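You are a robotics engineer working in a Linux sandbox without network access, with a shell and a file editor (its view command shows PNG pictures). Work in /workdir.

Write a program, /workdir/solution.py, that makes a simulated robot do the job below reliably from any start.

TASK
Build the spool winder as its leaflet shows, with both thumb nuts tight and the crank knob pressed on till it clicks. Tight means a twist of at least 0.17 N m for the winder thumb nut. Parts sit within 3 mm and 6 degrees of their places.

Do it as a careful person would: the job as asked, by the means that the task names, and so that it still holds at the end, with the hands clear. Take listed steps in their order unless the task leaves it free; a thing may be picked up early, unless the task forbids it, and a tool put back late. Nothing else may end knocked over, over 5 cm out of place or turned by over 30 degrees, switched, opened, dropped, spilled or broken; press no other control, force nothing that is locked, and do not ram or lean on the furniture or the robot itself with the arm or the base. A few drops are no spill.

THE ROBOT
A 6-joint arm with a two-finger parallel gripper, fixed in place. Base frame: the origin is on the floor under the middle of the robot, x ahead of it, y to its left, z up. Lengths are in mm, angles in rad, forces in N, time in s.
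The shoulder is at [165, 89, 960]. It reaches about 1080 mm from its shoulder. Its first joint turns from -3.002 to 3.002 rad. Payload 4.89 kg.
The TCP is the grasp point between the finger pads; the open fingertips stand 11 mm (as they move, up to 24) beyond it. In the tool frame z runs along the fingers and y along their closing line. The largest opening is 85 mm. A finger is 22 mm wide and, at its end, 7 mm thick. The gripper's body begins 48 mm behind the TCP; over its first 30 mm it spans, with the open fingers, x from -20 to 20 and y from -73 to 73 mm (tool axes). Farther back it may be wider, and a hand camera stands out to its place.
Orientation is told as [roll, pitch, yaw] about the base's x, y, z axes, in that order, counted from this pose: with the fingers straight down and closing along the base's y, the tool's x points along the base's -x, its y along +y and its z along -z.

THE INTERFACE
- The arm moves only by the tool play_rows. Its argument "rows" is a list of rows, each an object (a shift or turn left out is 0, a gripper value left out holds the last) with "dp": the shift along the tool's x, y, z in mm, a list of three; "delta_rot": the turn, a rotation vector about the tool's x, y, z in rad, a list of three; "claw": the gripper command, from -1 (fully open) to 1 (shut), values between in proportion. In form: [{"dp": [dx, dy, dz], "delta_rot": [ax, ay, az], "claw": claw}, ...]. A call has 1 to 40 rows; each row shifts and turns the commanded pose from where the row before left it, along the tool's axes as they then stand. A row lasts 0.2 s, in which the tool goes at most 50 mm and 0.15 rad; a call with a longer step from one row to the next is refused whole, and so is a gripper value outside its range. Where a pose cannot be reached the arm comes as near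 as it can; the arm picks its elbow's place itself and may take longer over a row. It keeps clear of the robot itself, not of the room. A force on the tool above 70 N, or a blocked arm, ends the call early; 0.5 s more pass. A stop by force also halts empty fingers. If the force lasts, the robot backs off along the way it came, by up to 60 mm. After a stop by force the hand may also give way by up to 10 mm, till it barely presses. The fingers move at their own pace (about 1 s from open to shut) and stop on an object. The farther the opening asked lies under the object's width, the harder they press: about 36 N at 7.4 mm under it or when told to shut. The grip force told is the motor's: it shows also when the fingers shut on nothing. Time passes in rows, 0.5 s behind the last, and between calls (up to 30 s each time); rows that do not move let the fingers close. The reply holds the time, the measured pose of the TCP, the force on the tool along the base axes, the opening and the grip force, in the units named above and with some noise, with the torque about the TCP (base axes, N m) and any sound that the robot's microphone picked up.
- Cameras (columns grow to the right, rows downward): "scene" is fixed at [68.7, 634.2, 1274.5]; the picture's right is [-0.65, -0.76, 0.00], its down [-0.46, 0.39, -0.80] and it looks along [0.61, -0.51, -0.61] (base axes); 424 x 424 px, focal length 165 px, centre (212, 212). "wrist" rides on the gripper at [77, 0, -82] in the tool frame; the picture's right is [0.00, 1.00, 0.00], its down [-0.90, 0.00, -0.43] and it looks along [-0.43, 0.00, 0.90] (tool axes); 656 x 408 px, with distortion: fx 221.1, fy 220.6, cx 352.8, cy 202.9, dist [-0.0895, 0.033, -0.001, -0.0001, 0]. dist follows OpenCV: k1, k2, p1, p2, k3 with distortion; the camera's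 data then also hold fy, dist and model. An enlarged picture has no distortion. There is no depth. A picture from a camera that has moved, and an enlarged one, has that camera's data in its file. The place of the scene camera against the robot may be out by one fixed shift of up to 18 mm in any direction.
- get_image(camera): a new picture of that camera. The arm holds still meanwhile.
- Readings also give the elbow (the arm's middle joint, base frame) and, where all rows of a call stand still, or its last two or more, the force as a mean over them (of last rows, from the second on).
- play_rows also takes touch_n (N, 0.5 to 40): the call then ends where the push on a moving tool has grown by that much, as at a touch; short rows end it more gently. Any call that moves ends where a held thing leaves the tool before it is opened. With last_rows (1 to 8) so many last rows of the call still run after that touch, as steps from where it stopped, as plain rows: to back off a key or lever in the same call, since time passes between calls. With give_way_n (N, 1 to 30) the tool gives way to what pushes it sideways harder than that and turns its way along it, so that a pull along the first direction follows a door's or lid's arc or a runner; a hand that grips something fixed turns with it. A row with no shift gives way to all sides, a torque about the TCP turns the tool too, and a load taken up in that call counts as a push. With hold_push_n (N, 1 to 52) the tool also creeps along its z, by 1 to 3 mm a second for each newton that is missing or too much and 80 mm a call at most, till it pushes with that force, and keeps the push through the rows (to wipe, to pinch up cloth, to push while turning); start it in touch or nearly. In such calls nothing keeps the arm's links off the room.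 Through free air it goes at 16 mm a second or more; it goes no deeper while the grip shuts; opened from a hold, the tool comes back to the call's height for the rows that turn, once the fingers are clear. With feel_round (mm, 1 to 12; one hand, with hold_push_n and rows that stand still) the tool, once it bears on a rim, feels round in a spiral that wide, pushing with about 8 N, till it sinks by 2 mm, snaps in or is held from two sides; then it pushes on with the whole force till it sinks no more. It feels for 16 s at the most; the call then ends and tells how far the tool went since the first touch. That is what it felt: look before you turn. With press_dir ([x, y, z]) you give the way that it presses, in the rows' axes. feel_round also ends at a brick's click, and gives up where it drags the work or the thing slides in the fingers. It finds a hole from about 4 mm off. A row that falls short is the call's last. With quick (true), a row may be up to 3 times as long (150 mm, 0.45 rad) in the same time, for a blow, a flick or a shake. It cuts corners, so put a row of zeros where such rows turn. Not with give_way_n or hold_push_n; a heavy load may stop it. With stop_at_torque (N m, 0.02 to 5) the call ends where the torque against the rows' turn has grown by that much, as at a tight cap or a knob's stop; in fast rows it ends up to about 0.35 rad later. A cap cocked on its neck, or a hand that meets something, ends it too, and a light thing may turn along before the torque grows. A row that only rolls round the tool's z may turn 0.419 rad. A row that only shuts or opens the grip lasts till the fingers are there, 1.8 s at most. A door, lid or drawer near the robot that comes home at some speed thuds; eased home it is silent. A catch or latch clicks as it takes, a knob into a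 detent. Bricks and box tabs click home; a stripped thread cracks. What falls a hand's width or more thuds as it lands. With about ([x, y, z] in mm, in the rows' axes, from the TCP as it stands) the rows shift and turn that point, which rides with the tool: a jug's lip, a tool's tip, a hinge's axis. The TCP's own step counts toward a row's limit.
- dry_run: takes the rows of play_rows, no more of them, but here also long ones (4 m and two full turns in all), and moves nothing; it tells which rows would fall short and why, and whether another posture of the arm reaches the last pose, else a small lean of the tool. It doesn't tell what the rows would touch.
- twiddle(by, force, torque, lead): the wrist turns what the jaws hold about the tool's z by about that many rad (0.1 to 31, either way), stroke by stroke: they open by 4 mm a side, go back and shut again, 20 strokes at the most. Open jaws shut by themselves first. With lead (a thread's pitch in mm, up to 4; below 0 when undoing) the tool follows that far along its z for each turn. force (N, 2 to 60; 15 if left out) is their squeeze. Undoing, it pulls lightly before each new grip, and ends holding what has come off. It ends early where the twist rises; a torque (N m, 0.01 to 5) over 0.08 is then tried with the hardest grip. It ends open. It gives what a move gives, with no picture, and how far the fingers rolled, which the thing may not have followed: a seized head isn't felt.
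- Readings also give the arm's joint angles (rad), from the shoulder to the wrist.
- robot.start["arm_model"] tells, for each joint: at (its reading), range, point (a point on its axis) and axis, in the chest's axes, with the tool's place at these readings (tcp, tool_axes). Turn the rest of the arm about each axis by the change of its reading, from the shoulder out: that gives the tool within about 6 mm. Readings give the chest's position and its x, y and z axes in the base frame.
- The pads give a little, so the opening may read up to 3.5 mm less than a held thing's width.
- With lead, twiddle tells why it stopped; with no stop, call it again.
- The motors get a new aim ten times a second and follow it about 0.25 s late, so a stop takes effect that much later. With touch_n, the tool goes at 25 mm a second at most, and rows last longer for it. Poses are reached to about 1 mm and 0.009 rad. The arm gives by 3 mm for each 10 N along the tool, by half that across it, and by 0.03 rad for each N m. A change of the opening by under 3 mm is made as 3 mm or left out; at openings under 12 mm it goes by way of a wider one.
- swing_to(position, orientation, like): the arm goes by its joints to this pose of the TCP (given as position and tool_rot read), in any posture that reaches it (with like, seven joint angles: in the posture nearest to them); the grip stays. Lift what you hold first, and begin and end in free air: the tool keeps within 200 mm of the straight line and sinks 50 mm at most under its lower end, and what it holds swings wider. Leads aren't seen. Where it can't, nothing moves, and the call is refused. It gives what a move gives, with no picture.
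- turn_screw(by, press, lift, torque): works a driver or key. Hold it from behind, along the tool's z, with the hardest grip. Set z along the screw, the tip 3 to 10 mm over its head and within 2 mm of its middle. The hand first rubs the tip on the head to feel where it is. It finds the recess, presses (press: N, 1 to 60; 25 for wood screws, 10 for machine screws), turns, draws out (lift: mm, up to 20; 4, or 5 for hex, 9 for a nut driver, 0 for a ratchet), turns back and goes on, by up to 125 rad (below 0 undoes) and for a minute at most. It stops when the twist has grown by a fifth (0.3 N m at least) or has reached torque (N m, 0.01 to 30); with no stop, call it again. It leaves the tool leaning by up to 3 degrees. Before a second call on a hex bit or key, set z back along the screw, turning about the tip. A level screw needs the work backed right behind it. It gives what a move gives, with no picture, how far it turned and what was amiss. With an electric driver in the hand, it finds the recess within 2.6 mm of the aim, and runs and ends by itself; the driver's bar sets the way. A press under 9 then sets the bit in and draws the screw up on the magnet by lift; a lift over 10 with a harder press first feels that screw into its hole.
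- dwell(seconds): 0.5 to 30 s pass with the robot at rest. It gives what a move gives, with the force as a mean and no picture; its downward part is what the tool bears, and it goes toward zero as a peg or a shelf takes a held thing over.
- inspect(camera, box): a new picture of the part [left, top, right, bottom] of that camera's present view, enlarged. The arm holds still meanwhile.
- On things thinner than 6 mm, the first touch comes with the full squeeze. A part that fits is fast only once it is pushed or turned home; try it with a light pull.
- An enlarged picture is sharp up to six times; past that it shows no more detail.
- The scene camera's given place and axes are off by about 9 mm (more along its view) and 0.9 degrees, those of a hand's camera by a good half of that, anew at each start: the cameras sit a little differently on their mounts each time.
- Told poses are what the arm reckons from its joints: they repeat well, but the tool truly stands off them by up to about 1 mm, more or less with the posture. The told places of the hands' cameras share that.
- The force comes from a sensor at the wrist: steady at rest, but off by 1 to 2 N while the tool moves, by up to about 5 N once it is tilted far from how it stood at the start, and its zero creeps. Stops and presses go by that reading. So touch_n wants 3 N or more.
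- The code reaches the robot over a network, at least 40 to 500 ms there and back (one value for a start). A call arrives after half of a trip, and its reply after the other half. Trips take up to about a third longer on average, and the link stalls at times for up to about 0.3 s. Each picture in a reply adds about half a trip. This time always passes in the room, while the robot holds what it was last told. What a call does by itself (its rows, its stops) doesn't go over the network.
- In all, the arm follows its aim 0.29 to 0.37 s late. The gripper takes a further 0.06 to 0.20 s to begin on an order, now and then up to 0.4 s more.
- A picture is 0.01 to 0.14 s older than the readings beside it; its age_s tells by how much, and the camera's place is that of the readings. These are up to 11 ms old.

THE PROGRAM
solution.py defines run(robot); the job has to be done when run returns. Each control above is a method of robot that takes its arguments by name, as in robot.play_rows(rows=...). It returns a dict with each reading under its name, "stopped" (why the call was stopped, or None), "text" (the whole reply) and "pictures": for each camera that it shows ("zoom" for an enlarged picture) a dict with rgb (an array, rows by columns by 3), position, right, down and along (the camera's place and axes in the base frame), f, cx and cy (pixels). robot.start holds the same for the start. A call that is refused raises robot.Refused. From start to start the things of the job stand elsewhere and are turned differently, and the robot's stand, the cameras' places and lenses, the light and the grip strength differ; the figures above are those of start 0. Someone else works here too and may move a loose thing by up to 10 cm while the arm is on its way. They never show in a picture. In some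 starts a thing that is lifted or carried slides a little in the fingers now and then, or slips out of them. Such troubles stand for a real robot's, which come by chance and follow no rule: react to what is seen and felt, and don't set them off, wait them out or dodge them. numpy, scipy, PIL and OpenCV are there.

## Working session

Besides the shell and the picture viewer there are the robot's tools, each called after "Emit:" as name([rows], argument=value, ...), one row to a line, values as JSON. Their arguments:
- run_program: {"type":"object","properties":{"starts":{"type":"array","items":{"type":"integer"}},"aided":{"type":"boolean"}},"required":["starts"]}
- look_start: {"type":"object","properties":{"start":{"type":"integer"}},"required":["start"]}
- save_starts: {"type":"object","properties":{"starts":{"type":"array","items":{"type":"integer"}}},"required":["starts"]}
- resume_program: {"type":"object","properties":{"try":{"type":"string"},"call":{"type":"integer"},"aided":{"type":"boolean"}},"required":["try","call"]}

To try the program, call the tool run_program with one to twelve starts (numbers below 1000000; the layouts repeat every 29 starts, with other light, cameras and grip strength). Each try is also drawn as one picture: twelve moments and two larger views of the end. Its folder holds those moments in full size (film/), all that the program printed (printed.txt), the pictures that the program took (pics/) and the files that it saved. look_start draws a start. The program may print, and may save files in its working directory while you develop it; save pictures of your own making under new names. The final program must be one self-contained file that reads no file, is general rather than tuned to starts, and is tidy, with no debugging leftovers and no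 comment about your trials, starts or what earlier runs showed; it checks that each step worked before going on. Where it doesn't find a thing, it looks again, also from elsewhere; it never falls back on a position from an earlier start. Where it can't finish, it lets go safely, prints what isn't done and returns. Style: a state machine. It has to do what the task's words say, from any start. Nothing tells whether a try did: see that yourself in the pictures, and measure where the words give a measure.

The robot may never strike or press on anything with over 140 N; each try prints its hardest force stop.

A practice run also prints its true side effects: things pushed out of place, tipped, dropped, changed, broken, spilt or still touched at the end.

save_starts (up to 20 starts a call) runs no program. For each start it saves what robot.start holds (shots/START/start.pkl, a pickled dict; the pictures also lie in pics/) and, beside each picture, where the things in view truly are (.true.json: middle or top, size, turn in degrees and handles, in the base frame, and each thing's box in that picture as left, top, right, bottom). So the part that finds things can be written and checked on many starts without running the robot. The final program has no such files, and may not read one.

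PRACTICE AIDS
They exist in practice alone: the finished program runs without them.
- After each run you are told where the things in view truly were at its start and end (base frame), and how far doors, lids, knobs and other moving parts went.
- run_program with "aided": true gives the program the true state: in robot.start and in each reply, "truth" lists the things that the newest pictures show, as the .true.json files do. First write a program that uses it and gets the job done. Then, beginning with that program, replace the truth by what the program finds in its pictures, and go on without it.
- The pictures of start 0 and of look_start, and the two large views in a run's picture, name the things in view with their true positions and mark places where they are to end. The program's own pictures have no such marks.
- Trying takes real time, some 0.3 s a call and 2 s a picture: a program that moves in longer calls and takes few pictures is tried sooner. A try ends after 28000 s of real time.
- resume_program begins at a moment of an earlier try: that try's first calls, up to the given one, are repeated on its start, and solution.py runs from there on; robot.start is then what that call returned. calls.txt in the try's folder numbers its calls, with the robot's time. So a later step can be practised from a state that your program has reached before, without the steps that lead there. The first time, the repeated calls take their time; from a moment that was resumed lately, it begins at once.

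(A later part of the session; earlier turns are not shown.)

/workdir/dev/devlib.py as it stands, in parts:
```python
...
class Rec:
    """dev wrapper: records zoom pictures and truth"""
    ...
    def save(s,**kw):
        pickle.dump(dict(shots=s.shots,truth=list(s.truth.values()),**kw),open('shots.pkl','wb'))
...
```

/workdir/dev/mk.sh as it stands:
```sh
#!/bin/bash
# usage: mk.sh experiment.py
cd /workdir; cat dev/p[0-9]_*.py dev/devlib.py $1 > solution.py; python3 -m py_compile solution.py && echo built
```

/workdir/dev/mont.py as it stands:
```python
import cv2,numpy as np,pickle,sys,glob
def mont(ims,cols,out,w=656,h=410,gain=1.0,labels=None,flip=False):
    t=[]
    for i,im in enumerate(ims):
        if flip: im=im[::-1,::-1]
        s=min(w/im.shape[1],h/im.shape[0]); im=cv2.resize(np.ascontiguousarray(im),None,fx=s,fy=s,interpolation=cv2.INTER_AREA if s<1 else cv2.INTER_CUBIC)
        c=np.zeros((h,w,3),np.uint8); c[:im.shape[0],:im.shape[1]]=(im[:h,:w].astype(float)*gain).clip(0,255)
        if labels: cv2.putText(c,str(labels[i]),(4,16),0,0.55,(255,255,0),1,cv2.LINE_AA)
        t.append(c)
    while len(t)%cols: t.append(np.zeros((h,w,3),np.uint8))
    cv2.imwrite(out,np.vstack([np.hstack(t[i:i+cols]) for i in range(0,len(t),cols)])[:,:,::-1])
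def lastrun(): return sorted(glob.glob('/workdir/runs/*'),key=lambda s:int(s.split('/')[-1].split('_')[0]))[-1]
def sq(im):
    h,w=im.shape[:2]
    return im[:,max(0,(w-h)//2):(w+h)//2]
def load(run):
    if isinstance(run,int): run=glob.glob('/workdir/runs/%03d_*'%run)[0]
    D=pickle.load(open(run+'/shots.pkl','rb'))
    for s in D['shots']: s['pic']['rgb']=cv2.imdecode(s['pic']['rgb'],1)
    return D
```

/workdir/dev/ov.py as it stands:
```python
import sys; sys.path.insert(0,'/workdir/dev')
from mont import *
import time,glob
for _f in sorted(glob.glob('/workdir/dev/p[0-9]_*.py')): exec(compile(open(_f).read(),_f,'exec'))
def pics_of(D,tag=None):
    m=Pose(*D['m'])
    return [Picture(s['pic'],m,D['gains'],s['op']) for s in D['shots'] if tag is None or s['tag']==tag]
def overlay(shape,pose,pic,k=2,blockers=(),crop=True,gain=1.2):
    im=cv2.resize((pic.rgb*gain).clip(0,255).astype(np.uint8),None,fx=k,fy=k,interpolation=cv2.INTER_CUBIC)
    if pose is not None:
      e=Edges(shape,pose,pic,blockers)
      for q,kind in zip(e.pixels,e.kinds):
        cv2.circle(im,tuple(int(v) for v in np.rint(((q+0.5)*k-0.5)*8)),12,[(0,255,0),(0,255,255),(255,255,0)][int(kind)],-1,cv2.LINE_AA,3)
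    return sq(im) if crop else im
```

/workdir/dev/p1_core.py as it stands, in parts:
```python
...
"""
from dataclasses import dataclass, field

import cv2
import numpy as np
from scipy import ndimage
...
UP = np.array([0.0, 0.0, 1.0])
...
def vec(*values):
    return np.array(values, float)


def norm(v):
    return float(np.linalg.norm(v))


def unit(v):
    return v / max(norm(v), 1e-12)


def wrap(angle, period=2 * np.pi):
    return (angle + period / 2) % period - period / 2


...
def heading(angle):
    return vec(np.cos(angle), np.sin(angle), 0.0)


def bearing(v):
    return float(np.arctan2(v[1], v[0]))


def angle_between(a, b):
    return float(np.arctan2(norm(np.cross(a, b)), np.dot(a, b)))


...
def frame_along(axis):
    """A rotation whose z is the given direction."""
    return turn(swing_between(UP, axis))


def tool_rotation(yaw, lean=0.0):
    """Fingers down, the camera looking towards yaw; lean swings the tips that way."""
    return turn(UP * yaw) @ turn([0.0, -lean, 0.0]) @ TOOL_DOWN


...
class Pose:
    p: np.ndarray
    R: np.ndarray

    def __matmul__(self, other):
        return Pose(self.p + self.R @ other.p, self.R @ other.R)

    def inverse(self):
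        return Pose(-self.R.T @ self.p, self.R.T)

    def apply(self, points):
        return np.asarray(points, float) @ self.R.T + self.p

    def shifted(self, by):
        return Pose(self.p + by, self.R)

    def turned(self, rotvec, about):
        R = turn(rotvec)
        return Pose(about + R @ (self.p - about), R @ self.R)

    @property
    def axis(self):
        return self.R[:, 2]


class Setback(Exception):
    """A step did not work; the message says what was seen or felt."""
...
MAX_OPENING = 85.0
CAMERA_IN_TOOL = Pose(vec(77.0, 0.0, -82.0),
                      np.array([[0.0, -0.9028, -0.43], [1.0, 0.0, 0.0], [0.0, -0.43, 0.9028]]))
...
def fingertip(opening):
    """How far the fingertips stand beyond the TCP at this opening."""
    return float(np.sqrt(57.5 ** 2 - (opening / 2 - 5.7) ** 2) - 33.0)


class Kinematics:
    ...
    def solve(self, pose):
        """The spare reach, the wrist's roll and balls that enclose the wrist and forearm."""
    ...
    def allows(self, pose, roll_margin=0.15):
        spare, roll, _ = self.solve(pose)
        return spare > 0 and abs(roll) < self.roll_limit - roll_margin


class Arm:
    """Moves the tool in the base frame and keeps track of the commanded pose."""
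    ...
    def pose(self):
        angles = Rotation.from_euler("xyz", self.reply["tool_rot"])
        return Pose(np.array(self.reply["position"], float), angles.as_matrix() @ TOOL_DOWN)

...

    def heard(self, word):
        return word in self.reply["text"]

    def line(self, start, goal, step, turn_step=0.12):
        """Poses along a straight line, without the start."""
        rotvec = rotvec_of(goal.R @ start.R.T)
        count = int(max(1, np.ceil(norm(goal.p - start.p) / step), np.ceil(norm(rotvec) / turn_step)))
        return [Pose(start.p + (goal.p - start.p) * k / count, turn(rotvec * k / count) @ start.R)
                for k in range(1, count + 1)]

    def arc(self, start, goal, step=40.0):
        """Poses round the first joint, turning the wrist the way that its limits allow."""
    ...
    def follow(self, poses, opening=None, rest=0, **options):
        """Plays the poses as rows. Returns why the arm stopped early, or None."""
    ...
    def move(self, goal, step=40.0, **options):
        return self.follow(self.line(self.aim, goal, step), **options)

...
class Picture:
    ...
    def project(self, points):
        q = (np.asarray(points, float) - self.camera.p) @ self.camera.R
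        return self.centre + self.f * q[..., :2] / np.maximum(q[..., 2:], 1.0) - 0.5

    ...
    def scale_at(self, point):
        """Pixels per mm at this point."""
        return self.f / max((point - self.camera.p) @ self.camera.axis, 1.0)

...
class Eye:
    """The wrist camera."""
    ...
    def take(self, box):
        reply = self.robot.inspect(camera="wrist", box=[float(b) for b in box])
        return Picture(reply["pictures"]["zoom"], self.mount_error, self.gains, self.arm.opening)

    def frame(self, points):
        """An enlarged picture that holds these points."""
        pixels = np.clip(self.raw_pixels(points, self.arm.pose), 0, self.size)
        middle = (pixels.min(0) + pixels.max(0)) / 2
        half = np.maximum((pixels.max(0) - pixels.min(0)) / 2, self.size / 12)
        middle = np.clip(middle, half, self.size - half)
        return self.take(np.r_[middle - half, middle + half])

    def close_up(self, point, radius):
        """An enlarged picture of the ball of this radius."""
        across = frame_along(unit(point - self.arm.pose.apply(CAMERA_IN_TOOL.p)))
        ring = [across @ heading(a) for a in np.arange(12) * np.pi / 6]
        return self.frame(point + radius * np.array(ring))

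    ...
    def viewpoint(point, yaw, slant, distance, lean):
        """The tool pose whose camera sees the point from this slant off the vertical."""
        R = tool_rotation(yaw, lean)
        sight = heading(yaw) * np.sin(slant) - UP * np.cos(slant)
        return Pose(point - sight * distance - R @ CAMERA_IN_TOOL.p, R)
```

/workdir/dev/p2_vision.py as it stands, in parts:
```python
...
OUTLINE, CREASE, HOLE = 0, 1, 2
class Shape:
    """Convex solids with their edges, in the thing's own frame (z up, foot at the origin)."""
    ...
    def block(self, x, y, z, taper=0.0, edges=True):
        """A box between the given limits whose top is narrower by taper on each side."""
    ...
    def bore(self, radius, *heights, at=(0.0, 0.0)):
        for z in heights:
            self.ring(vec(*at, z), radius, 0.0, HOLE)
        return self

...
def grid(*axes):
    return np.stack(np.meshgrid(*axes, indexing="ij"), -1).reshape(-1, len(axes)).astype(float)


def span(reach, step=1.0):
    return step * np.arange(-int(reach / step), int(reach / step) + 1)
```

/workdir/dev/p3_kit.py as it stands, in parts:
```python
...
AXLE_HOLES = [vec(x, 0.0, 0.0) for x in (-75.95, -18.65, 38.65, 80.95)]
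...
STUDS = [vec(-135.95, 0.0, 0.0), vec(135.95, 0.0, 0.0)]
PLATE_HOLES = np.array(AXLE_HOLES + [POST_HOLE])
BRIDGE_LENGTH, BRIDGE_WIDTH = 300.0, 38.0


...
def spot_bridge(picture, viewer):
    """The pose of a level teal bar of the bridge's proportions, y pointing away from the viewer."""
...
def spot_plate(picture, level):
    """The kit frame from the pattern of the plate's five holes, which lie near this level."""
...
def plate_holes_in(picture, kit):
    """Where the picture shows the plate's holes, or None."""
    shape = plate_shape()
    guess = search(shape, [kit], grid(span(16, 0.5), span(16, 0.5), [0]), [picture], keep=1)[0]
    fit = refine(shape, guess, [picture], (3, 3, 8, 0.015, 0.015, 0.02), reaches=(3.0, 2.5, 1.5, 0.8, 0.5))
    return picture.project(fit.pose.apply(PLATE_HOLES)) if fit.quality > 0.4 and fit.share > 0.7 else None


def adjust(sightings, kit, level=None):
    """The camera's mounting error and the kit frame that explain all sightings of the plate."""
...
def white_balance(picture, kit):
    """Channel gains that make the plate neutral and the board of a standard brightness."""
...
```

View /workdir/tmp/a.png

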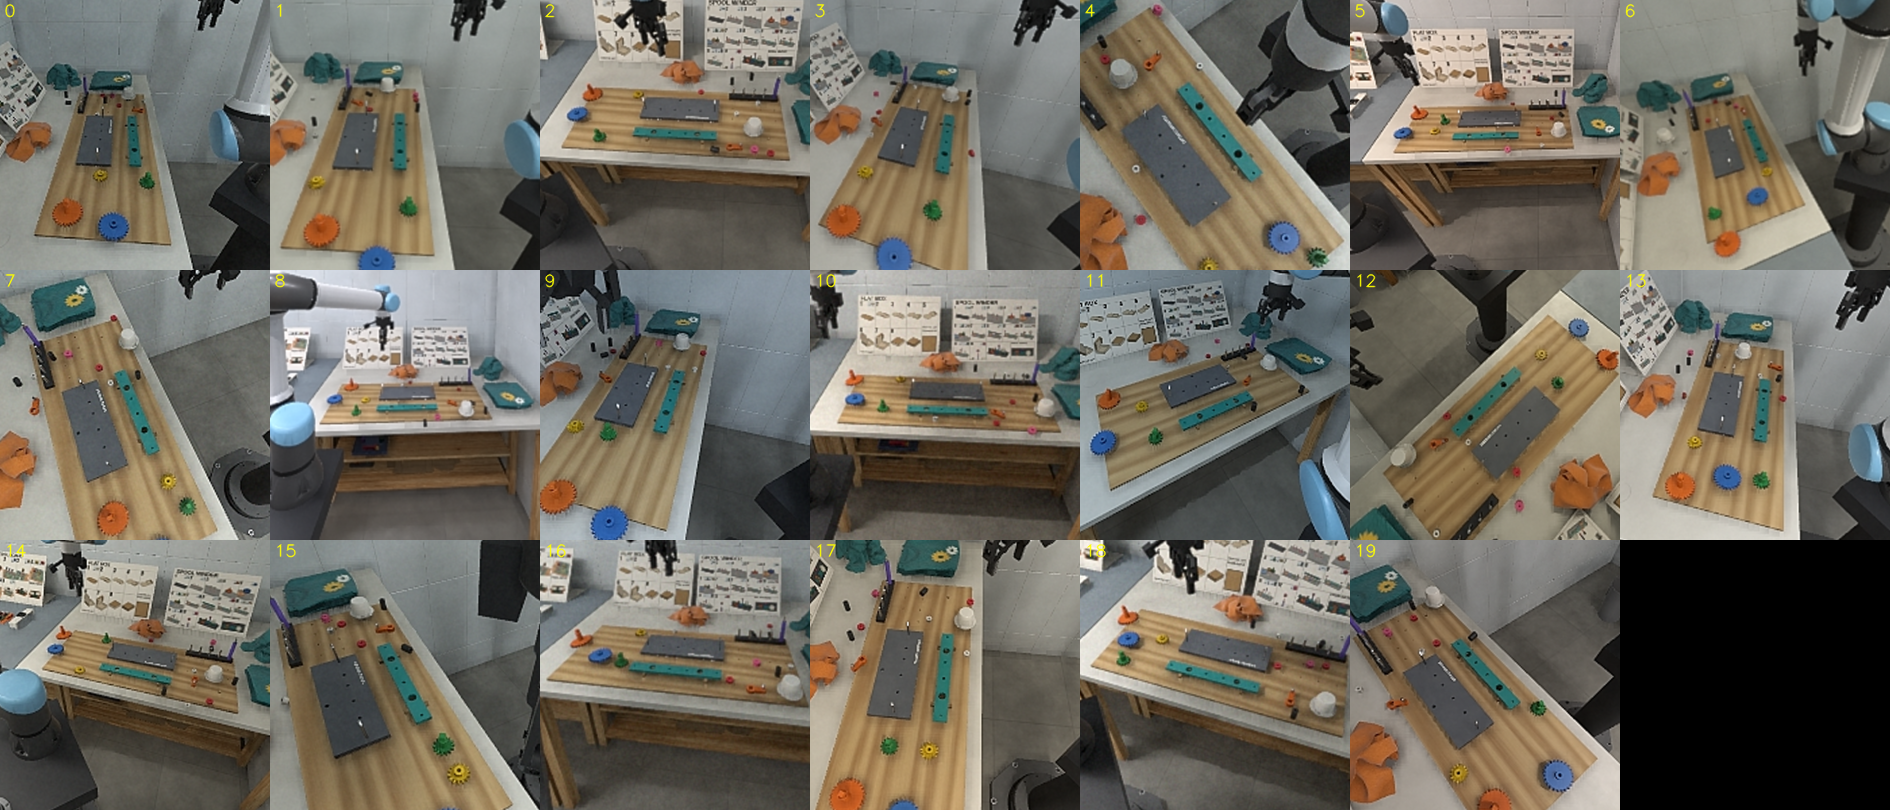

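```bash
cd /workdir
cat > dev/p4_parts.py <<'E'


# ----------------------------------------------------------------------------- the parts

@dataclass
class Kind:
    """A kind of part. The pads take it by the cylinder of this width between the two heights."""
    name: str
    shape: Shape
    width: float
    zone: tuple
    spin: float = 0.0            # the period of its looks about its axis; 0 when it is round
    reversible: bool = False     # either end may point up
    teeth: tuple = ()            # (tip radius, bottom, top) of each ring of teeth

    def __post_init__(self):
        self.bulk = Shape()
        self.bulk.solids, self.bulk.corners = list(self.shape.solids), list(self.shape.corners)
        for radius, bottom, top in self.teeth:
            self.bulk.turned([(radius, bottom), (radius, top)], rims=())
        corners = self.bulk.vertices
        self.height = corners[:, 2].max()
        self.centre = (corners.min(0) + corners.max(0)) / 2
        self.radius = np.linalg.norm(corners - self.centre, axis=1).max()
        self.points = np.vstack([corners, self.shape.samples[::2, :3]])


def gear_shape(colour, root, shaft):
    return Shape(colour).turned([(root, 0), (root, 10.5), (10, 10.5), (10, shaft)], rims=(1, 2, 3))


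def with_square(shape, z):
    side = (-6.25, 6.25)
    return shape.block(side, side, (z, z + 12.9)).block(side, side, (z + 12.9, z + 15.4), taper=1.3)


def bridge_shape():
    shape = Shape("teal", spacing=2.5).block((-149.9, 149.9), (-18.9, 18.9), (0, 9.8))
    for place, radius in zip(STUDS + AXLE_HOLES, (3.45, 3.45, 10.6, 4.5, 4.5, 10.6)):
        shape.bore(radius, 0, 9.8, at=place[:2])
    return shape


def crank_shape():
    shape = Shape("orange").turned([(13, 0), (13, 12)]).block((10, CRANK_ARM), (-8, 8), (0, 11.3))
    shape.turned([(8, 0), (8, 11.3)], at=(CRANK_ARM, 0), rims=())
    shape.turned([(4, 11.3), (4, 27), (3, 28)], at=(CRANK_ARM, 0))
    for k in range(4):
        side, along = 6.5 * heading(k * np.pi / 2), 6.5 * heading((k + 1) * np.pi / 2)
        shape.line(side - along + UP * 12, side + along + UP * 12, side, HOLE)
    return shape


CRANK_ARM = 36.0
AXLE = Kind("axle", Shape().turned([(2.8, 0), (4, 1.2), (4, 52.6), (2.7, 53.8)]), 8, (2, 52), reversible=True)
SPACER = Kind("spacer", Shape("white").turned([(9, 0), (9, 11.7)]).bore(4.6, 0, 11.7), 18, (0, 11.7), reversible=True)
CRANK_GEAR = Kind("crank gear", with_square(gear_shape("orange", 35.3, 44.3), 44.3), 20, (10.5, 44),
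                  spin=np.pi / 2, teeth=((42, 0, 10.5),))
DOUBLE_GEAR = Kind("double gear", Shape("blue").turned(
    [(14.2, 0), (14.2, 12), (32.2, 12), (32.2, 22.5), (9.9, 22.5), (9.9, 32.3)], rims=(3, 4, 5)).bore(4.25, 0, 32.3),
    20, (22.5, 32.3), teeth=((21, 0, 12), (39, 12, 22.5)))
IDLER_GEAR = Kind("idler gear", gear_shape("yellow", 17.3, 20.4).bore(4.25, 0, 20.4), 20, (10.5, 20.4),
                  teeth=((24, 0, 10.5),))
SPINDLE_GEAR = Kind("spindle gear", with_square(gear_shape("green", 17.3, 32.1), 32.1), 20, (10.5, 32),
                    spin=np.pi / 2, teeth=((24, 0, 10.5),))
PILLAR = Kind("pillar", Shape("black").turned([(8.9, 0), (8.9, 33.7)]).bore(3.3, 0, 33.7), 18, (0, 33.7), reversible=True)
BRIDGE = Kind("bridge", bridge_shape(), 38, (0, 9.8), spin=2 * np.pi)
NUT = Kind("thumb nut", Shape("red").turned([(7, 0), (7, 4), (11.85, 4), (11.85, 14)], rims=(0, 2, 3)).bore(3.6, 0, 14),
           24, (4, 14))
CRANK = Kind("crank", crank_shape(), 26, (0, 12), spin=2 * np.pi)
HUB = Kind("spool hub", Shape("white").turned(
    [(13.1, 0), (13.1, 20.5), (35.9, 20.5), (35.9, 24.5), (26, 24.5), (26, 50), (21.9, 61.6)], rims=(0, 2, 3, 4, 6)),
    52, (24.5, 50))
POST = Kind("guide post", Shape("purple").turned(
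    [(5, 0), (5, 11), (7.85, 11), (7.85, 97.3), (3, 97.3), (3, 114.7), (2.2, 115.6)], rims=(0, 2, 3, 4, 6)), 16, (11, 97))
KNOB = Kind("crank knob", Shape("black").turned([(9.65, 0), (9.65, 14.4), (10.75, 25.3), (8.5, 29.8)], rims=(0, 3)).bore(4.9, 0),
            20.5, (0, 26))
ROLLER = Kind("guide roller", Shape("pink").turned(
    [(12.9, 0), (12.9, 4.5), (9, 6), (9, 10), (12.9, 11.5), (12.9, 16)], rims=(0, 1, 4, 5)).bore(3.4, 0, 16),
    26, (0, 16), reversible=True)
STUD = Shape().turned([(2.9, 0), (2.9, 57.1), (2.0, 58)], rims=(0, 2))


@dataclass(eq=False)
class Part:
    kind: Kind
    pose: Pose
    placed: bool = False

    @property
    def centre(self):
        return self.pose.apply(self.kind.centre)
E
cat > dev/p5_world.py <<'E'


# ----------------------------------------------------------------------------- keeping clear

def box_points(x, y, z, spacing):
    """Points on the faces of a box."""
    axes = [np.linspace(low, high, int(np.ceil((high - low) / spacing)) + 1) for low, high in (x, y, z)]
    points = grid(*axes)
    return points[((points == points.min(0)) | (points == points.max(0))).any(1)]


@lru_cache(maxsize=None)
def hand_points(opening):
    """Points on the fingers and on the rest of the hand, in the tool frame."""
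    half, tip = opening / 2, fingertip(opening)
    finger = np.vstack([box_points((-11, 11), (half, half + 7.5), (tip - 38, tip), 3.7),
                        box_points((-8, 8), (half + 7.5, half + 15), (tip - 36, tip - 6), 4.0)])
    link = np.vstack([box_points((-19, 19), (half, half + 32), (tip - 60, tip - 38), 8.0),
                      box_points((-20, 20), (0, max(half + 32, 62)), (-90, -48), 8.0)])
    body = np.vstack([box_points((60, 94), (-12, 12), (-112, -81), 8.0), box_points((-53, -29), (-15, 15), (-117, -82), 8.0),
                      box_points((-36, 36), (-38, 38), (-180, -90), 9.0)])
    mirror = vec(1, -1, 1)
    return np.vstack([finger, finger * mirror]), np.vstack([link, link * mirror, body])


class Terrain:
    """The height of everything that the hand has to keep clear of, over a grid in the kit frame."""

    CORNER, SIZE = vec(-800.0, -450.0), (950, 1600)
    TIGHT, ROOMY, WIDE, ARM = 1, 5, 20, 60

    def __init__(self, kit, kin, solids, cloths):
        self.back, self.kin, self.maps = kit.inverse(), kin, {}
        self.heights = np.maximum(np.full(self.SIZE, TABLE, np.float32), cloths)
        for corners in solids:
            local = self.back.apply(corners)
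            cells = np.rint((cv2.convexHull(local[:, :2].astype(np.float32))[:, 0] - self.CORNER) * 16).astype(np.int32)
            low = np.clip(cells.min(0) // 16, 0, None)
            patch = self.heights[low[1]:max(cells[:, 1].max() // 16 + 2, 0), low[0]:max(cells[:, 0].max() // 16 + 2, 0)]
            if patch.size:
                mask = cv2.fillConvexPoly(np.zeros(patch.shape, np.uint8), cells - 16 * low, 1, shift=4)
                patch[mask > 0] = np.maximum(patch[mask > 0], local[:, 2].max())

    def gaps(self, points, margin):
        """How far each point stands above all that lies within the margin round it."""
        if margin not in self.maps:
            self.maps[margin] = cv2.dilate(self.heights, np.ones((2 * margin + 1,) * 2, np.uint8))
        local = self.back.apply(points)
        cells = np.clip(np.rint(local[:, :2] - self.CORNER).astype(int), 0, np.array(self.SIZE[::-1]) - 1)
        return local[:, 2] - self.maps[margin][cells[:, 1], cells[:, 0]]

    def hand_gap(self, tool, opening, margin):
        fingers, body = hand_points(round(opening))
        return min(self.gaps(tool.apply(fingers), margin).min(),
                   self.gaps(tool.apply(body), max(margin, self.ROOMY)).min() - 4.0)

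    def arm_gap(self, tool):
        return self.gaps(self.kin.solve(tool)[2], self.ARM).min() - self.ARM

    def hides(self, point, eye, beyond):
        """The share of sight lines to a small patch round the point that something blocks."""
        sight = unit(eye - point)
        patch = point + grid(span(8, 4), span(8, 4), [0]) @ frame_along(sight).T
        lines = patch[:, None] + sight * np.arange(beyond, 150.0, 3.0)[:, None]
        return float((self.gaps(lines.reshape(-1, 3), self.TIGHT).reshape(len(patch), -1).min(1) < 0).mean())


class World:
    """What is known of the kit, the parts and the things round them."""

    def __init__(self, kin, kit):
        self.kin, self.kit, self.parts = kin, kit, []
        self.cloths = np.full(Terrain.SIZE, TABLE, np.float32)

    def terrain(self, without=None):
        solids = [self.kit.apply(corners) for shape in (FIXTURES, SURROUNDINGS) for corners in shape.corners]
        solids += [part.pose.apply(corners) for part in self.parts if part is not without
                   for corners in part.kind.bulk.corners]
        return Terrain(self.kit, self.kin, solids, self.cloths)

    def blockers(self, point, without=None):
        """The shapes near this point that can hide something."""
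        return [(FIXTURES, self.kit)] + [(part.kind.bulk, part.pose) for part in self.parts if part is not without
                                         and norm(part.centre - point) < part.kind.radius + 110.0]


class Pilot:
    """Takes the hand, with what it holds, from place to place above the terrain."""

    def __init__(self, arm, eye, world):
        self.arm, self.eye, self.world, self.kin = arm, eye, world, arm.kin

    def go(self, poses, **options):
        stopped = self.arm.follow(poses, **options)
        if stopped:
            raise Setback("the arm stopped on its way: " + stopped)

    def travel(self, goal, terrain, load=None, opening=None):
        """Rises as far as the way needs, goes round the first joint and sinks to the goal."""
        widest = max(self.arm.opening, opening or 0.0)

        def lowest_safe(pose):
            gap = min(terrain.hand_gap(pose, widest, terrain.WIDE), terrain.arm_gap(pose))
            if load is not None:
                gap = min(gap, terrain.gaps(pose.apply(load), terrain.WIDE).min())
            return pose.p[2] + max(0.0, 18.0 - gap)

        path = [self.arm.aim] + self.arm.arc(self.arm.aim, goal, step=25.0)
        levels = ndimage.maximum_filter1d([lowest_safe(pose) for pose in path], 5, mode="nearest")
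        levels = np.minimum(np.maximum.accumulate(levels), np.maximum.accumulate(levels[::-1])[::-1])
        path = [pose.shifted(UP * (level - pose.p[2])) for pose, level in zip(path, levels)]
        if path[0].p[2] > self.arm.aim.p[2] + 2.0:
            self.go(self.arm.line(self.arm.aim, path[0], 20.0))
        path[0] = self.arm.aim
        way = [pose for a, b in zip(path, path[1:]) for pose in self.arm.line(a, b, 45.0, 0.14)]
        if path[-1].p[2] > goal.p[2] + 2.0:
            self.go(way, opening=opening)
            way, opening = self.arm.line(self.arm.aim, goal, 20.0), None
        self.go(way, opening=opening, rest=1)
        if self.arm.lag > 4.0:
            self.arm.aim = self.arm.pose
            self.go(self.arm.line(self.arm.aim, goal, 20.0), rest=1)
            if self.arm.lag > 4.0:
                self.arm.aim = self.arm.pose
                raise Setback("the arm fell short of a pose")

    def can_look_from(self, tool, terrain):
        return (self.kin.allows(tool) and terrain.hand_gap(tool, MAX_OPENING, terrain.WIDE) > 15.0
                and terrain.arm_gap(tool) > 15.0)

    def look_from(self, point, yaw, slant, distance, terrain):
        """Takes the camera to the nearest thing to this view that the arm can reach."""
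        azimuth = self.kin.azimuth(point)
        for share, more in ((1.0, 0.0), (1.0, 0.15), (1.0, 0.3), (0.5, 0.3), (0.5, 0.5), (0.0, 0.5), (0.0, 0.7)):
            for lean in (-0.25, 0.1):
                tool = self.eye.viewpoint(point, azimuth + share * wrap(yaw - azimuth), slant + more, distance,
                                          slant + more + lean)
                if self.can_look_from(tool, terrain):
                    return self.travel(tool, terrain, opening=MAX_OPENING)
        raise Setback("no place to look from")

    def study(self, point, radius, count, terrain, earlier=(), slant=0.6):
        """Close pictures of the ball round the point, from well separated and open sides."""
        azimuth, views = self.kin.azimuth(point), []
        for side, steep, further in grid(span(2.4, 0.4), (slant - 0.3, slant, slant + 0.3), (0, 70, 140)):
            for lean in (-0.35, -0.05):
                tool = self.eye.viewpoint(point, azimuth + side, steep, 185.0 + radius + further, steep + lean)
                if self.can_look_from(tool, terrain):
                    camera = tool.apply(CAMERA_IN_TOOL.p)
                    cost = (0.12 * abs(side) + 0.8 * abs(steep - slant) + further / 300
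                            + 1.5 * terrain.hides(point, camera, min(radius, 20.0)))
                    views.append((cost, unit(camera - point), tool))
                    break
        if not views:
            raise Setback("no place to look from")
        sights, pictures = [unit(picture.camera.p - point) for picture in earlier], []
        for _ in range(count):
            _, sight, tool = min(views, key=lambda view: view[0] + sum(
                3.0 * max(0.0, 0.8 - angle_between(view[1], other)) for other in sights))
            sights.append(sight)
            self.travel(tool, terrain, opening=MAX_OPENING)
            pictures.append(self.eye.close_up(point, radius))
        return pictures
E
python3 - <<'E'
import re
s=open('/workdir/dev/p1_core.py').read()
s=s.replace("from dataclasses import dataclass, field\n","from dataclasses import dataclass\nfrom enum import Enum, auto\nfrom functools import lru_cache\n")
s=s.replace('''    def heard(self, word):''','''    @property
    def lag(self):
        return norm(self.aim.p - self.pose.p)

    def heard(self, word):''')
open('/workdir/dev/p1_core.py','w').write(s)
s=open('/workdir/dev/p3_kit.py').read()
s=s.replace('''BRIDGE_LENGTH, BRIDGE_WIDTH = 300.0, 38.0
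''','''BRIDGE_LENGTH = 300.0
BOARD, TABLE = -16.0, -25.0
BOARD_X, BOARD_Y = (-399.5, 400.5), (-199.5, 140.5)
RACK_PLACES = [vec(205.5 + 42.0 * k, 104.0, BOARD) for k in range(5)]


def fixtures_shape():
    """What is fixed on the kit's board."""
    shape = Shape().block(BOARD_X, BOARD_Y, (TABLE, BOARD), edges=False)
    shape.block((-151, 151), (-46, 72), (BOARD, 0), edges=False).block((189.5, 389.5), (90, 117), (BOARD, BOARD + 14), edges=False)
    for stud in STUDS:
        shape.turned([(2.9, 0), (2.9, 58)], at=stud[:2], rims=())
    return shape


FIXTURES = fixtures_shape()
SURROUNDINGS = Shape().block((-800, 800), (350, 500), (TABLE, 270)).block((650, 800), (-450, 500), (TABLE, 270))
''')
open('/workdir/dev/p3_kit.py','w').write(s)
E
cat > dev/e3.py <<'E'
def find_kit(arm,eye):
    kin=arm.kin; start=kin.azimuth(arm.pose.p); level=max(arm.pose.p[2],kin.origin[2]+150)
    arm.move(Pose(arm.aim.p*vec(1,1,0)+UP*level,arm.aim.R))
    for side in (0,.7,-.7,1.3,-1.3):
        az=start+side
        arm.follow(arm.arc(arm.aim,Pose(kin.origin*vec(1,1,0)+heading(az)*470+UP*level,tool_rotation(az,-0.15))),opening=85,rest=1)
        b=spot_bridge(eye.take([0,0,*eye.size]),kin.origin)
        print('side',side,b and b.p.round())
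        if b is None: continue
        fy=bearing(b.R[:,1])
        arm.follow(arm.arc(arm.aim,eye.viewpoint(b.apply([0,80,0]),fy,0.25,400,0.1)),rest=1)
        p=eye.frame(b.apply(grid((-220,220),(-50,230),[0])))
        kit=spot_plate(p,b.p[2])
        if kit is not None:
            eye.gains=white_balance(p,kit); return kit
def calibrate(arm,eye,pilot):
    w=pilot.world; kit=w.kit; fy=bearing(kit.R[:,1]); sg=[]; T=w.terrain()
    for dy,sl,d in ((0,0.6,290),(-1.3,0.3,230),(1.3,0.3,230),(0,0.1,250),(0,0.35,200)):
        pilot.look_from(kit.apply([0,20,0]),fy+dy,sl,d,T); p=eye.frame(kit.apply(grid((-100,100),(-22,75),[0])))
        q=plate_holes_in(p,kit)
        if q is not None: sg.append((p,q))
    m,kit,r=adjust(sg,kit); print('cal',len(sg),m.p.round(2),kit.p.round(2),round(r,3))
    eye.mount_error=m; w.kit=kit
def run(robot):
    rec=Rec(robot); arm=Arm(rec); eye=Eye(rec,arm); kin=arm.kin
    rec.tag='find'; kit=find_kit(arm,eye)
    w=World(kin,kit); pilot=Pilot(arm,eye,w)
    rec.tag='calib'; calibrate(arm,eye,pilot); kit=w.kit; T=w.terrain(); fy=bearing(kit.R[:,1])
    rec.tag='tile'
    for k,x in enumerate((-345,-115,115,345)):
        for y in (-140,30,200)[::1 if k%2 else -1]:
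            pilot.look_from(kit.apply([x,y,BOARD]),fy,0.1,400,T)
            eye.frame(kit.apply(grid((x-165,x+165),(y-115,y+115),[BOARD])))
    rec.save(kit=(kit.p,kit.R),m=(eye.mount_error.p,eye.mount_error.R),gains=eye.gains)
E
dev/mk.sh dev/e3.py
```

```text
built
```

Emit:
run_program(starts=[0,1,5,7,14,18], aided=true)

```text
start 0: the program ran to its end; ended at 68 s after 47 calls; force stops 0; side effects: none; picture: runs/012_start0/film.png
truly, at the start (base frame, mm): steel axle middle [806.0, 100.0, 776.0], turned -45.0 degrees; steel axle middle [836.0, 71.0, 776.0], turned -45.0 degrees; steel axle middle [865.0, 41.0, 776.0], turned -45.0 degrees; steel axle middle [895.0, 11.0, 776.0], turned -45.0 degrees; gear spacer middle [730.0, 66.0, 755.0], turned 128.0 degrees; gear spacer middle [675.0, -187.0, 755.0], turned -155.0 degrees; bridge pillar middle [795.0, -40.0, 766.0], turned 31.0 degrees; crank gear middle [396.0, 454.0, 779.0], turned -45.0 degrees; double gear middle [281.0, 394.0, 765.0], turned 85.0 degrees; idler gear middle [438.0, 300.0, 759.0], turned 57.0 degrees; spindle gear middle [323.0, 211.0, 773.0], turned -117.0 degrees; gear bridge middle [497.0, 84.0, 764.0], turned -45.0 degrees; winder crank middle [633.0, -98.0, 763.0], turned 34.0 degrees; spool hub middle [742.0, -147.0, 780.0], turned -45.0 degrees; winder thumb nut middle [721.0, -62.0, 756.0], turned -154.0 degrees; crank knob middle [917.0, 96.0, 750.0], turned -129.0 degrees
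truly, at the end (base frame, mm): steel axle middle [806.0, 100.0, 776.0], turned -45.0 degrees; steel axle middle [836.0, 71.0, 776.0], turned -45.0 degrees; steel axle middle [865.0, 41.0, 776.0], turned -45.0 degrees; steel axle middle [895.0, 11.0, 776.0], turned -45.0 degrees; gear spacer middle [730.0, 66.0, 755.0], turned 128.0 degrees; bridge pillar middle [795.0, -40.0, 766.0], turned 31.0 degrees; bridge pillar middle [989.0, 60.0, 757.0], turned -105.0 degrees; crank gear middle [396.0, 454.0, 779.0], turned -45.0 degrees; double gear middle [281.0, 394.0, 765.0], turned 85.0 degrees; idler gear middle [438.0, 300.0, 759.0], turned 57.0 degrees; spindle gear middle [323.0, 211.0, 773.0], turned -117.0 degrees; gear bridge middle [497.0, 84.0, 764.0], turned -45.0 degrees; spool hub middle [742.0, -147.0, 780.0], turned -45.0 degrees; guide post middle [925.0, -18.0, 810.0], turned -45.0 degrees; guide roller middle [817.0, -110.0, 757.0], turned -25.0 degrees; winder thumb nut middle [721.0, -62.0, 756.0], turned -154.0 degrees
side 0 None
side 0.7 [503.  90. 750.]
cal 5 [-3.37 -1.43 -9.2 ] [584.84 173.64 764.88] 0.095

start 1: the program ran to its end; ended at 71 s after 47 calls; force stops 0; side effects: none; picture: runs/012_start1/film.png
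truly, at the start (base frame, mm): steel axle middle [901.0, 76.0, 776.0], turned -45.0 degrees; steel axle middle [931.0, 47.0, 776.0], turned -45.0 degrees; gear spacer middle [754.0, 313.0, 746.0], turned -117.0 degrees; bridge pillar middle [820.0, 276.0, 757.0], turned -166.0 degrees; bridge pillar middle [625.0, -72.0, 766.0], turned 62.0 degrees; crank gear middle [408.0, 499.0, 779.0], turned -55.0 degrees; double gear middle [263.0, 457.0, 756.0], turned -52.0 degrees; idler gear middle [546.0, 430.0, 759.0], turned -24.0 degrees; spindle gear middle [317.0, 305.0, 773.0], turned 132.0 degrees; gear bridge middle [532.0, 119.0, 764.0], turned -45.0 degrees; winder crank middle [830.0, 69.0, 763.0], turned 18.0 degrees; spool hub middle [824.0, -95.0, 780.0], turned 6.0 degrees; guide post middle [960.0, 17.0, 810.0], turned -45.0 degrees; guide roller middle [714.0, -160.0, 757.0], turned 60.0 degrees; winder thumb nut middle [682.0, -127.0, 756.0], turned -168.0 degrees; crank knob middle [852.0, -12.0, 759.0], turned -169.0 degrees
truly, at the end (base frame, mm): steel axle middle [841.0, 136.0, 776.0], turned -45.0 degrees; steel axle middle [871.0, 106.0, 776.0], turned -45.0 degrees; steel axle middle [901.0, 76.0, 776.0], turned -45.0 degrees; steel axle middle [931.0, 47.0, 776.0], turned -45.0 degrees; gear spacer middle [754.0, 313.0, 746.0], turned -117.0 degrees; gear spacer middle [998.0, 180.0, 746.0], turned 37.0 degrees; bridge pillar middle [820.0, 276.0, 757.0], turned -166.0 degrees; crank gear middle [408.0, 499.0, 779.0], turned -55.0 degrees; double gear middle [263.0, 457.0, 756.0], turned -52.0 degrees; idler gear middle [546.0, 430.0, 759.0], turned -24.0 degrees; spindle gear middle [317.0, 305.0, 773.0], turned 132.0 degrees; gear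 bridge middle [532.0, 119.0, 764.0], turned -45.0 degrees; winder crank middle [830.0, 69.0, 763.0], turned 18.0 degrees; spool hub middle [824.0, -95.0, 780.0], turned 6.0 degrees; guide post middle [960.0, 17.0, 810.0], turned -45.0 degrees; teal t-shirt middle [1203.0, -2.0, 775.0], its own corners (two of the hem, then the upper outer ends) [[1263.0, -27.0, 741.0], [1194.0, -24.0, 741.0], [1135.0, 82.0, 741.0], [1214.0, 43.0, 741.0]], the middle of its top edge [1208.0, 25.0, 816.0], 17% lying open
side 0 [538. 122. 759.]
cal 5 [-2.62 -0.68 -2.3 ] [622.25 207.54 766.14] 0.085

start 5: the program ran to its end; ended at 83 s after 49 calls; force stops 0; side effects: none; picture: runs/012_start5/film.png
truly, at the start (base frame, mm): steel axle middle [912.0, 136.0, 776.0], turned -45.0 degrees; gear spacer middle [956.0, 182.0, 746.0], turned 2.0 degrees; gear spacer middle [740.0, -109.0, 755.0], turned -179.0 degrees; bridge pillar middle [1009.0, 113.0, 749.0], turned -42.0 degrees; crank gear middle [473.0, 514.0, 779.0], turned 18.0 degrees; double gear middle [351.0, 416.0, 765.0], turned -134.0 degrees; idler gear middle [462.0, 332.0, 759.0], turned -103.0 degrees; spindle gear middle [535.0, 365.0, 773.0], turned 40.0 degrees; gear bridge middle [603.0, 119.0, 764.0], turned -45.0 degrees; winder crank middle [797.0, -27.0, 763.0], turned 56.0 degrees; spool hub middle [849.0, -112.0, 780.0], turned -45.0 degrees; guide post middle [1031.0, 17.0, 810.0], turned -45.0 degrees; guide roller middle [619.0, -14.0, 753.0], turned -90.0 degrees; winder thumb nut middle [868.0, 242.0, 749.0], turned 9.0 degrees; winder base middle [701.0, 216.0, 786.0], turned -45.0 degrees; winder kit board middle [672.0, 185.0, 751.0], turned -45.0 degrees
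truly, at the end (base frame, mm): steel axle middle [912.0, 136.0, 776.0], turned -45.0 degrees; steel axle middle [942.0, 106.0, 776.0], turned -45.0 degrees; steel axle middle [972.0, 76.0, 776.0], turned -45.0 degrees; steel axle middle [1001.0, 47.0, 776.0], turned -45.0 degrees; gear spacer middle [956.0, 182.0, 746.0], turned 2.0 degrees; bridge pillar middle [1009.0, 113.0, 749.0], turned -42.0 degrees; bridge pillar middle [1103.0, 134.0, 757.0], turned 124.0 degrees; crank gear middle [473.0, 514.0, 779.0], turned 18.0 degrees; double gear middle [351.0, 416.0, 765.0], turned -134.0 degrees; idler gear middle [462.0, 332.0, 759.0], turned -103.0 degrees; spindle gear middle [535.0, 365.0, 773.0], turned 40.0 degrees; gear bridge middle [603.0, 119.0, 764.0], turned -45.0 degrees; spool hub middle [849.0, -112.0, 780.0], turned -45.0 degrees; guide post middle [1031.0, 17.0, 810.0], turned -45.0 degrees; winder thumb nut middle [868.0, 242.0, 749.0], turned 9.0 degrees; winder thumb nut middle [915.0, -7.0, 756.0], turned -77.0 degrees
side 0 [607. 115. 753.]
cal 5 [ 2.81  1.7  -7.9 ] [691.13 207.17 765.31] 0.07

start 7: the program ran to its end; ended at 79 s after 50 calls; force stops 0; side effects: none; picture: runs/012_start7/film.png
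truly, at the start (base frame, mm): steel axle middle [599.0, 691.0, 776.0], turned 0.0 degrees; steel axle middle [641.0, 691.0, 776.0], turned 0.0 degrees; steel axle middle [683.0, 691.0, 776.0], turned 0.0 degrees; steel axle middle [725.0, 691.0, 776.0], turned 0.0 degrees; gear spacer middle [518.0, 503.0, 755.0], turned -9.0 degrees; gear spacer middle [654.0, 735.0, 746.0], turned 123.0 degrees; bridge pillar middle [506.0, 409.0, 766.0], turned 35.0 degrees; bridge pillar middle [695.0, 656.0, 766.0], turned 49.0 degrees; crank gear middle [130.0, 621.0, 779.0], turned -90.0 degrees; double gear middle [4.0, 537.0, 765.0], turned 73.0 degrees; idler gear middle [155.0, 455.0, 759.0], turned 126.0 degrees; spindle gear middle [77.0, 434.0, 773.0], turned 101.0 degrees; gear bridge middle [392.0, 461.0, 764.0], turned 0.0 degrees; winder crank middle [538.0, 751.0, 754.0], turned -21.0 degrees; spool hub middle [649.0, 389.0, 780.0], turned -176.0 degrees; guide post middle [767.0, 691.0, 810.0], turned 0.0 degrees
truly, at the end (base frame, mm): steel axle middle [599.0, 691.0, 776.0], turned 0.0 degrees; steel axle middle [641.0, 691.0, 776.0], turned 0.0 degrees; steel axle middle [683.0, 691.0, 776.0], turned 0.0 degrees; steel axle middle [725.0, 691.0, 776.0], turned 0.0 degrees; gear spacer middle [654.0, 735.0, 746.0], turned 123.0 degrees; bridge pillar middle [695.0, 656.0, 766.0], turned 49.0 degrees; crank gear middle [130.0, 621.0, 779.0], turned -90.0 degrees; double gear middle [4.0, 537.0, 765.0], turned 73.0 degrees; idler gear middle [155.0, 455.0, 759.0], turned 126.0 degrees; spindle gear middle [77.0, 434.0, 773.0], turned 101.0 degrees; gear bridge middle [392.0, 461.0, 764.0], turned 0.0 degrees; winder crank middle [538.0, 751.0, 754.0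], turned -21.0 degrees; spool hub middle [649.0, 389.0, 780.0], turned -176.0 degrees; guide post middle [767.0, 691.0, 810.0], turned 0.0 degrees; guide roller middle [689.0, 603.0, 757.0], turned 6.0 degrees; crank knob middle [650.0, 787.0, 750.0], turned -165.0 degrees
side 0 [398. 462. 762.]
cal 5 [ 0.   -2.7   3.58] [391.72 585.11 765.42] 0.073

start 14: the program ran to its end; ended at 93 s after 47 calls; force stops 0; side effects: none; picture: runs/012_start14/film.png
truly, at the start (base frame, mm): gear spacer middle [738.0, 63.0, 755.0], turned 5.0 degrees; gear spacer middle [590.0, -72.0, 746.0], turned -47.0 degrees; bridge pillar middle [544.0, 13.0, 766.0], turned -155.0 degrees; crank gear middle [332.0, 601.0, 774.0], turned 5.0 degrees; double gear middle [255.0, 472.0, 765.0], turned -16.0 degrees; idler gear middle [303.0, 288.0, 759.0], turned -21.0 degrees; spindle gear middle [508.0, 445.0, 773.0], turned -106.0 degrees; gear bridge middle [497.0, 155.0, 764.0], turned -45.0 degrees; winder crank middle [693.0, 11.0, 763.0], turned -140.0 degrees; spool hub middle [770.0, -11.0, 780.0], turned 143.0 degrees; guide post middle [925.0, 52.0, 810.0], turned -45.0 degrees; guide roller middle [981.0, 198.0, 748.0], turned 130.0 degrees; winder thumb nut middle [713.0, 351.0, 747.0], turned -12.0 degrees; winder thumb nut middle [668.0, -99.0, 756.0], turned -78.0 degrees; crank knob middle [929.0, 158.0, 750.0], turned 48.0 degrees; winder base middle [595.0, 252.0, 786.0], turned -45.0 degrees
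truly, at the end (base frame, mm): steel axle middle [806.0, 171.0, 776.0], turned -45.0 degrees; steel axle middle [836.0, 141.0, 776.0], turned -45.0 degrees; steel axle middle [865.0, 112.0, 776.0], turned -45.0 degrees; steel axle middle [895.0, 82.0, 776.0], turned -45.0 degrees; gear spacer middle [738.0, 63.0, 755.0], turned 5.0 degrees; bridge pillar middle [829.0, -68.0, 766.0], turned 3.0 degrees; idler gear middle [303.0, 288.0, 759.0], turned -21.0 degrees; spindle gear middle [508.0, 445.0, 773.0], turned -106.0 degrees; gear bridge middle [497.0, 155.0, 764.0], turned -45.0 degrees; winder crank middle [693.0, 11.0, 763.0], turned -140.0 degrees; spool hub middle [770.0, -11.0, 780.0], turned 143.0 degrees; guide post middle [925.0, 52.0, 810.0], turned -45.0 degrees; guide roller middle [981.0, 198.0, 748.0], turned 130.0 degrees; winder thumb nut middle [713.0, 351.0, 747.0], turned -12.0 degrees; crank knob middle [929.0, 158.0, 750.0], turned 48.0 degrees; teal t-shirt middle [1168.0, 34.0, 775.0], its own corners (two of the hem, then the upper outer ends) [[1228.0, 8.0, 741.0], [1159.0, 11.0, 741.0], [1100.0, 117.0, 741.0], [1178.0, 78.0, 741.0]], the middle of its top edge [1172.0, 61.0, 816.0], 17% lying open
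side 0 [500. 159. 776.]
cal 5 [-1.21 -2.81 12.43] [584.53 242.6  765.17] 0.056

start 18: the program ran to its end; ended at 79 s after 45 calls; force stops 0; side effects: none; picture: runs/012_start18/film.png
truly, at the start (base frame, mm): steel axle middle [806.0, 100.0, 776.0], turned -45.0 degrees; steel axle middle [836.0, 71.0, 776.0], turned -45.0 degrees; steel axle middle [865.0, 41.0, 776.0], turned -45.0 degrees; steel axle middle [895.0, 11.0, 776.0], turned -45.0 degrees; gear spacer middle [808.0, 172.0, 749.0], turned -45.0 degrees; gear spacer middle [1009.0, 69.0, 746.0], turned 69.0 degrees; bridge pillar middle [643.0, -144.0, 766.0], turned -172.0 degrees; bridge pillar middle [753.0, 266.0, 757.0], turned 107.0 degrees; crank gear middle [337.0, 510.0, 776.0], turned 108.0 degrees; double gear middle [308.0, 366.0, 765.0], turned -45.0 degrees; idler gear middle [417.0, 327.0, 759.0], turned 91.0 degrees; spindle gear middle [267.0, 279.0, 773.0], turned 31.0 degrees; gear bridge middle [497.0, 84.0, 764.0], turned -45.0 degrees; winder crank middle [673.0, -89.0, 763.0], turned 45.0 degrees; spool hub middle [728.0, -161.0, 780.0], turned -120.0 degrees; guide post middle [925.0, -18.0, 810.0], turned -45.0 degrees
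truly, at the end (base frame, mm): steel axle middle [806.0, 100.0, 776.0], turned -45.0 degrees; steel axle middle [836.0, 71.0, 776.0], turned -45.0 degrees; steel axle middle [865.0, 41.0, 776.0], turned -45.0 degrees; steel axle middle [895.0, 11.0, 776.0], turned -45.0 degrees; gear spacer middle [808.0, 172.0, 749.0], turned -45.0 degrees; gear spacer middle [1009.0, 69.0, 746.0], turned 69.0 degrees; bridge pillar middle [643.0, -144.0, 766.0], turned -172.0 degrees; bridge pillar middle [753.0, 266.0, 757.0], turned 107.0 degrees; crank gear middle [337.0, 510.0, 776.0], turned 108.0 degrees; double gear middle [308.0, 366.0, 765.0], turned -45.0 degrees; idler gear middle [417.0, 327.0, 759.0], turned 91.0 degrees; spindle gear middle [267.0, 279.0, 773.0], turned 31.0 degrees; gear bridge middle [497.0, 84.0, 764.0], turned -45.0 degrees; winder crank middle [673.0, -89.0, 763.0], turned 45.0 degrees; spool hub middle [728.0, -161.0, 780.0], turned -120.0 degrees; guide post middle [925.0, -18.0, 810.0], turned -45.0 degrees
side 0 [502.  78. 755.]
cal 5 [ 0.39 -0.43 -6.9 ] [585.05 171.55 765.16] 0.098
```

```bash
cd /workdir && cat >> dev/ov.py <<'E'
def ortho(pics,kit,z,x=(-520,520),y=(-260,320),k=1.6):
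    xs=np.arange(x[0],x[1],1/k); ys=np.arange(y[1],y[0],-1/k)
    P=kit.apply(np.stack([*np.meshgrid(xs,ys),np.full((len(ys),len(xs)),z)],-1))
    out=np.zeros(P.shape,np.float32); best=np.full(P.shape[:2],-1e9)
    for p in pics:
        q=p.project(P); w=np.minimum(q,p.size-q).min(-1)/p.size[1]; m=(w>best)&(w>0)
        im=cv2.remap(p.rgb,q[...,0].astype(np.float32),q[...,1].astype(np.float32),cv2.INTER_CUBIC)
        out[m]=im[m]; best[m]=w[m]
    return out.clip(0,255).astype(np.uint8)
E
cat > tmp/v1.py <<'E'
exec(open('/workdir/dev/ov.py').read())
ims=[]
for s in (14,18):
    D=load('runs/012_start%d'%s); kit=Pose(*D['kit']); P=pics_of(D,'tile')
    print([ (tuple(p.size),round(p.scale_at(kit.p),2)) for p in P][:4])
    ims.append(ortho(P,kit,-16))
cv2.imwrite('tmp/a.png',np.vstack(ims)[:,:,::-1])
E
python3 tmp/v1.py
```

```text
[((np.int64(656), np.int64(412)), np.float64(2.14)), ((np.int64(656), np.int64(412)), np.float64(1.85)), ((np.int64(656), np.int64(412)), np.float64(1.62)), ((np.int64(656), np.int64(412)), np.float64(1.63))]
[((np.int64(656), np.int64(412)), np.float64(2.15)), ((np.int64(656), np.int64(412)), np.float64(1.86)), ((np.int64(656), np.int64(412)), np.float64(1.64)), ((np.int64(656), np.int64(412)), np.float64(1.63))]
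```

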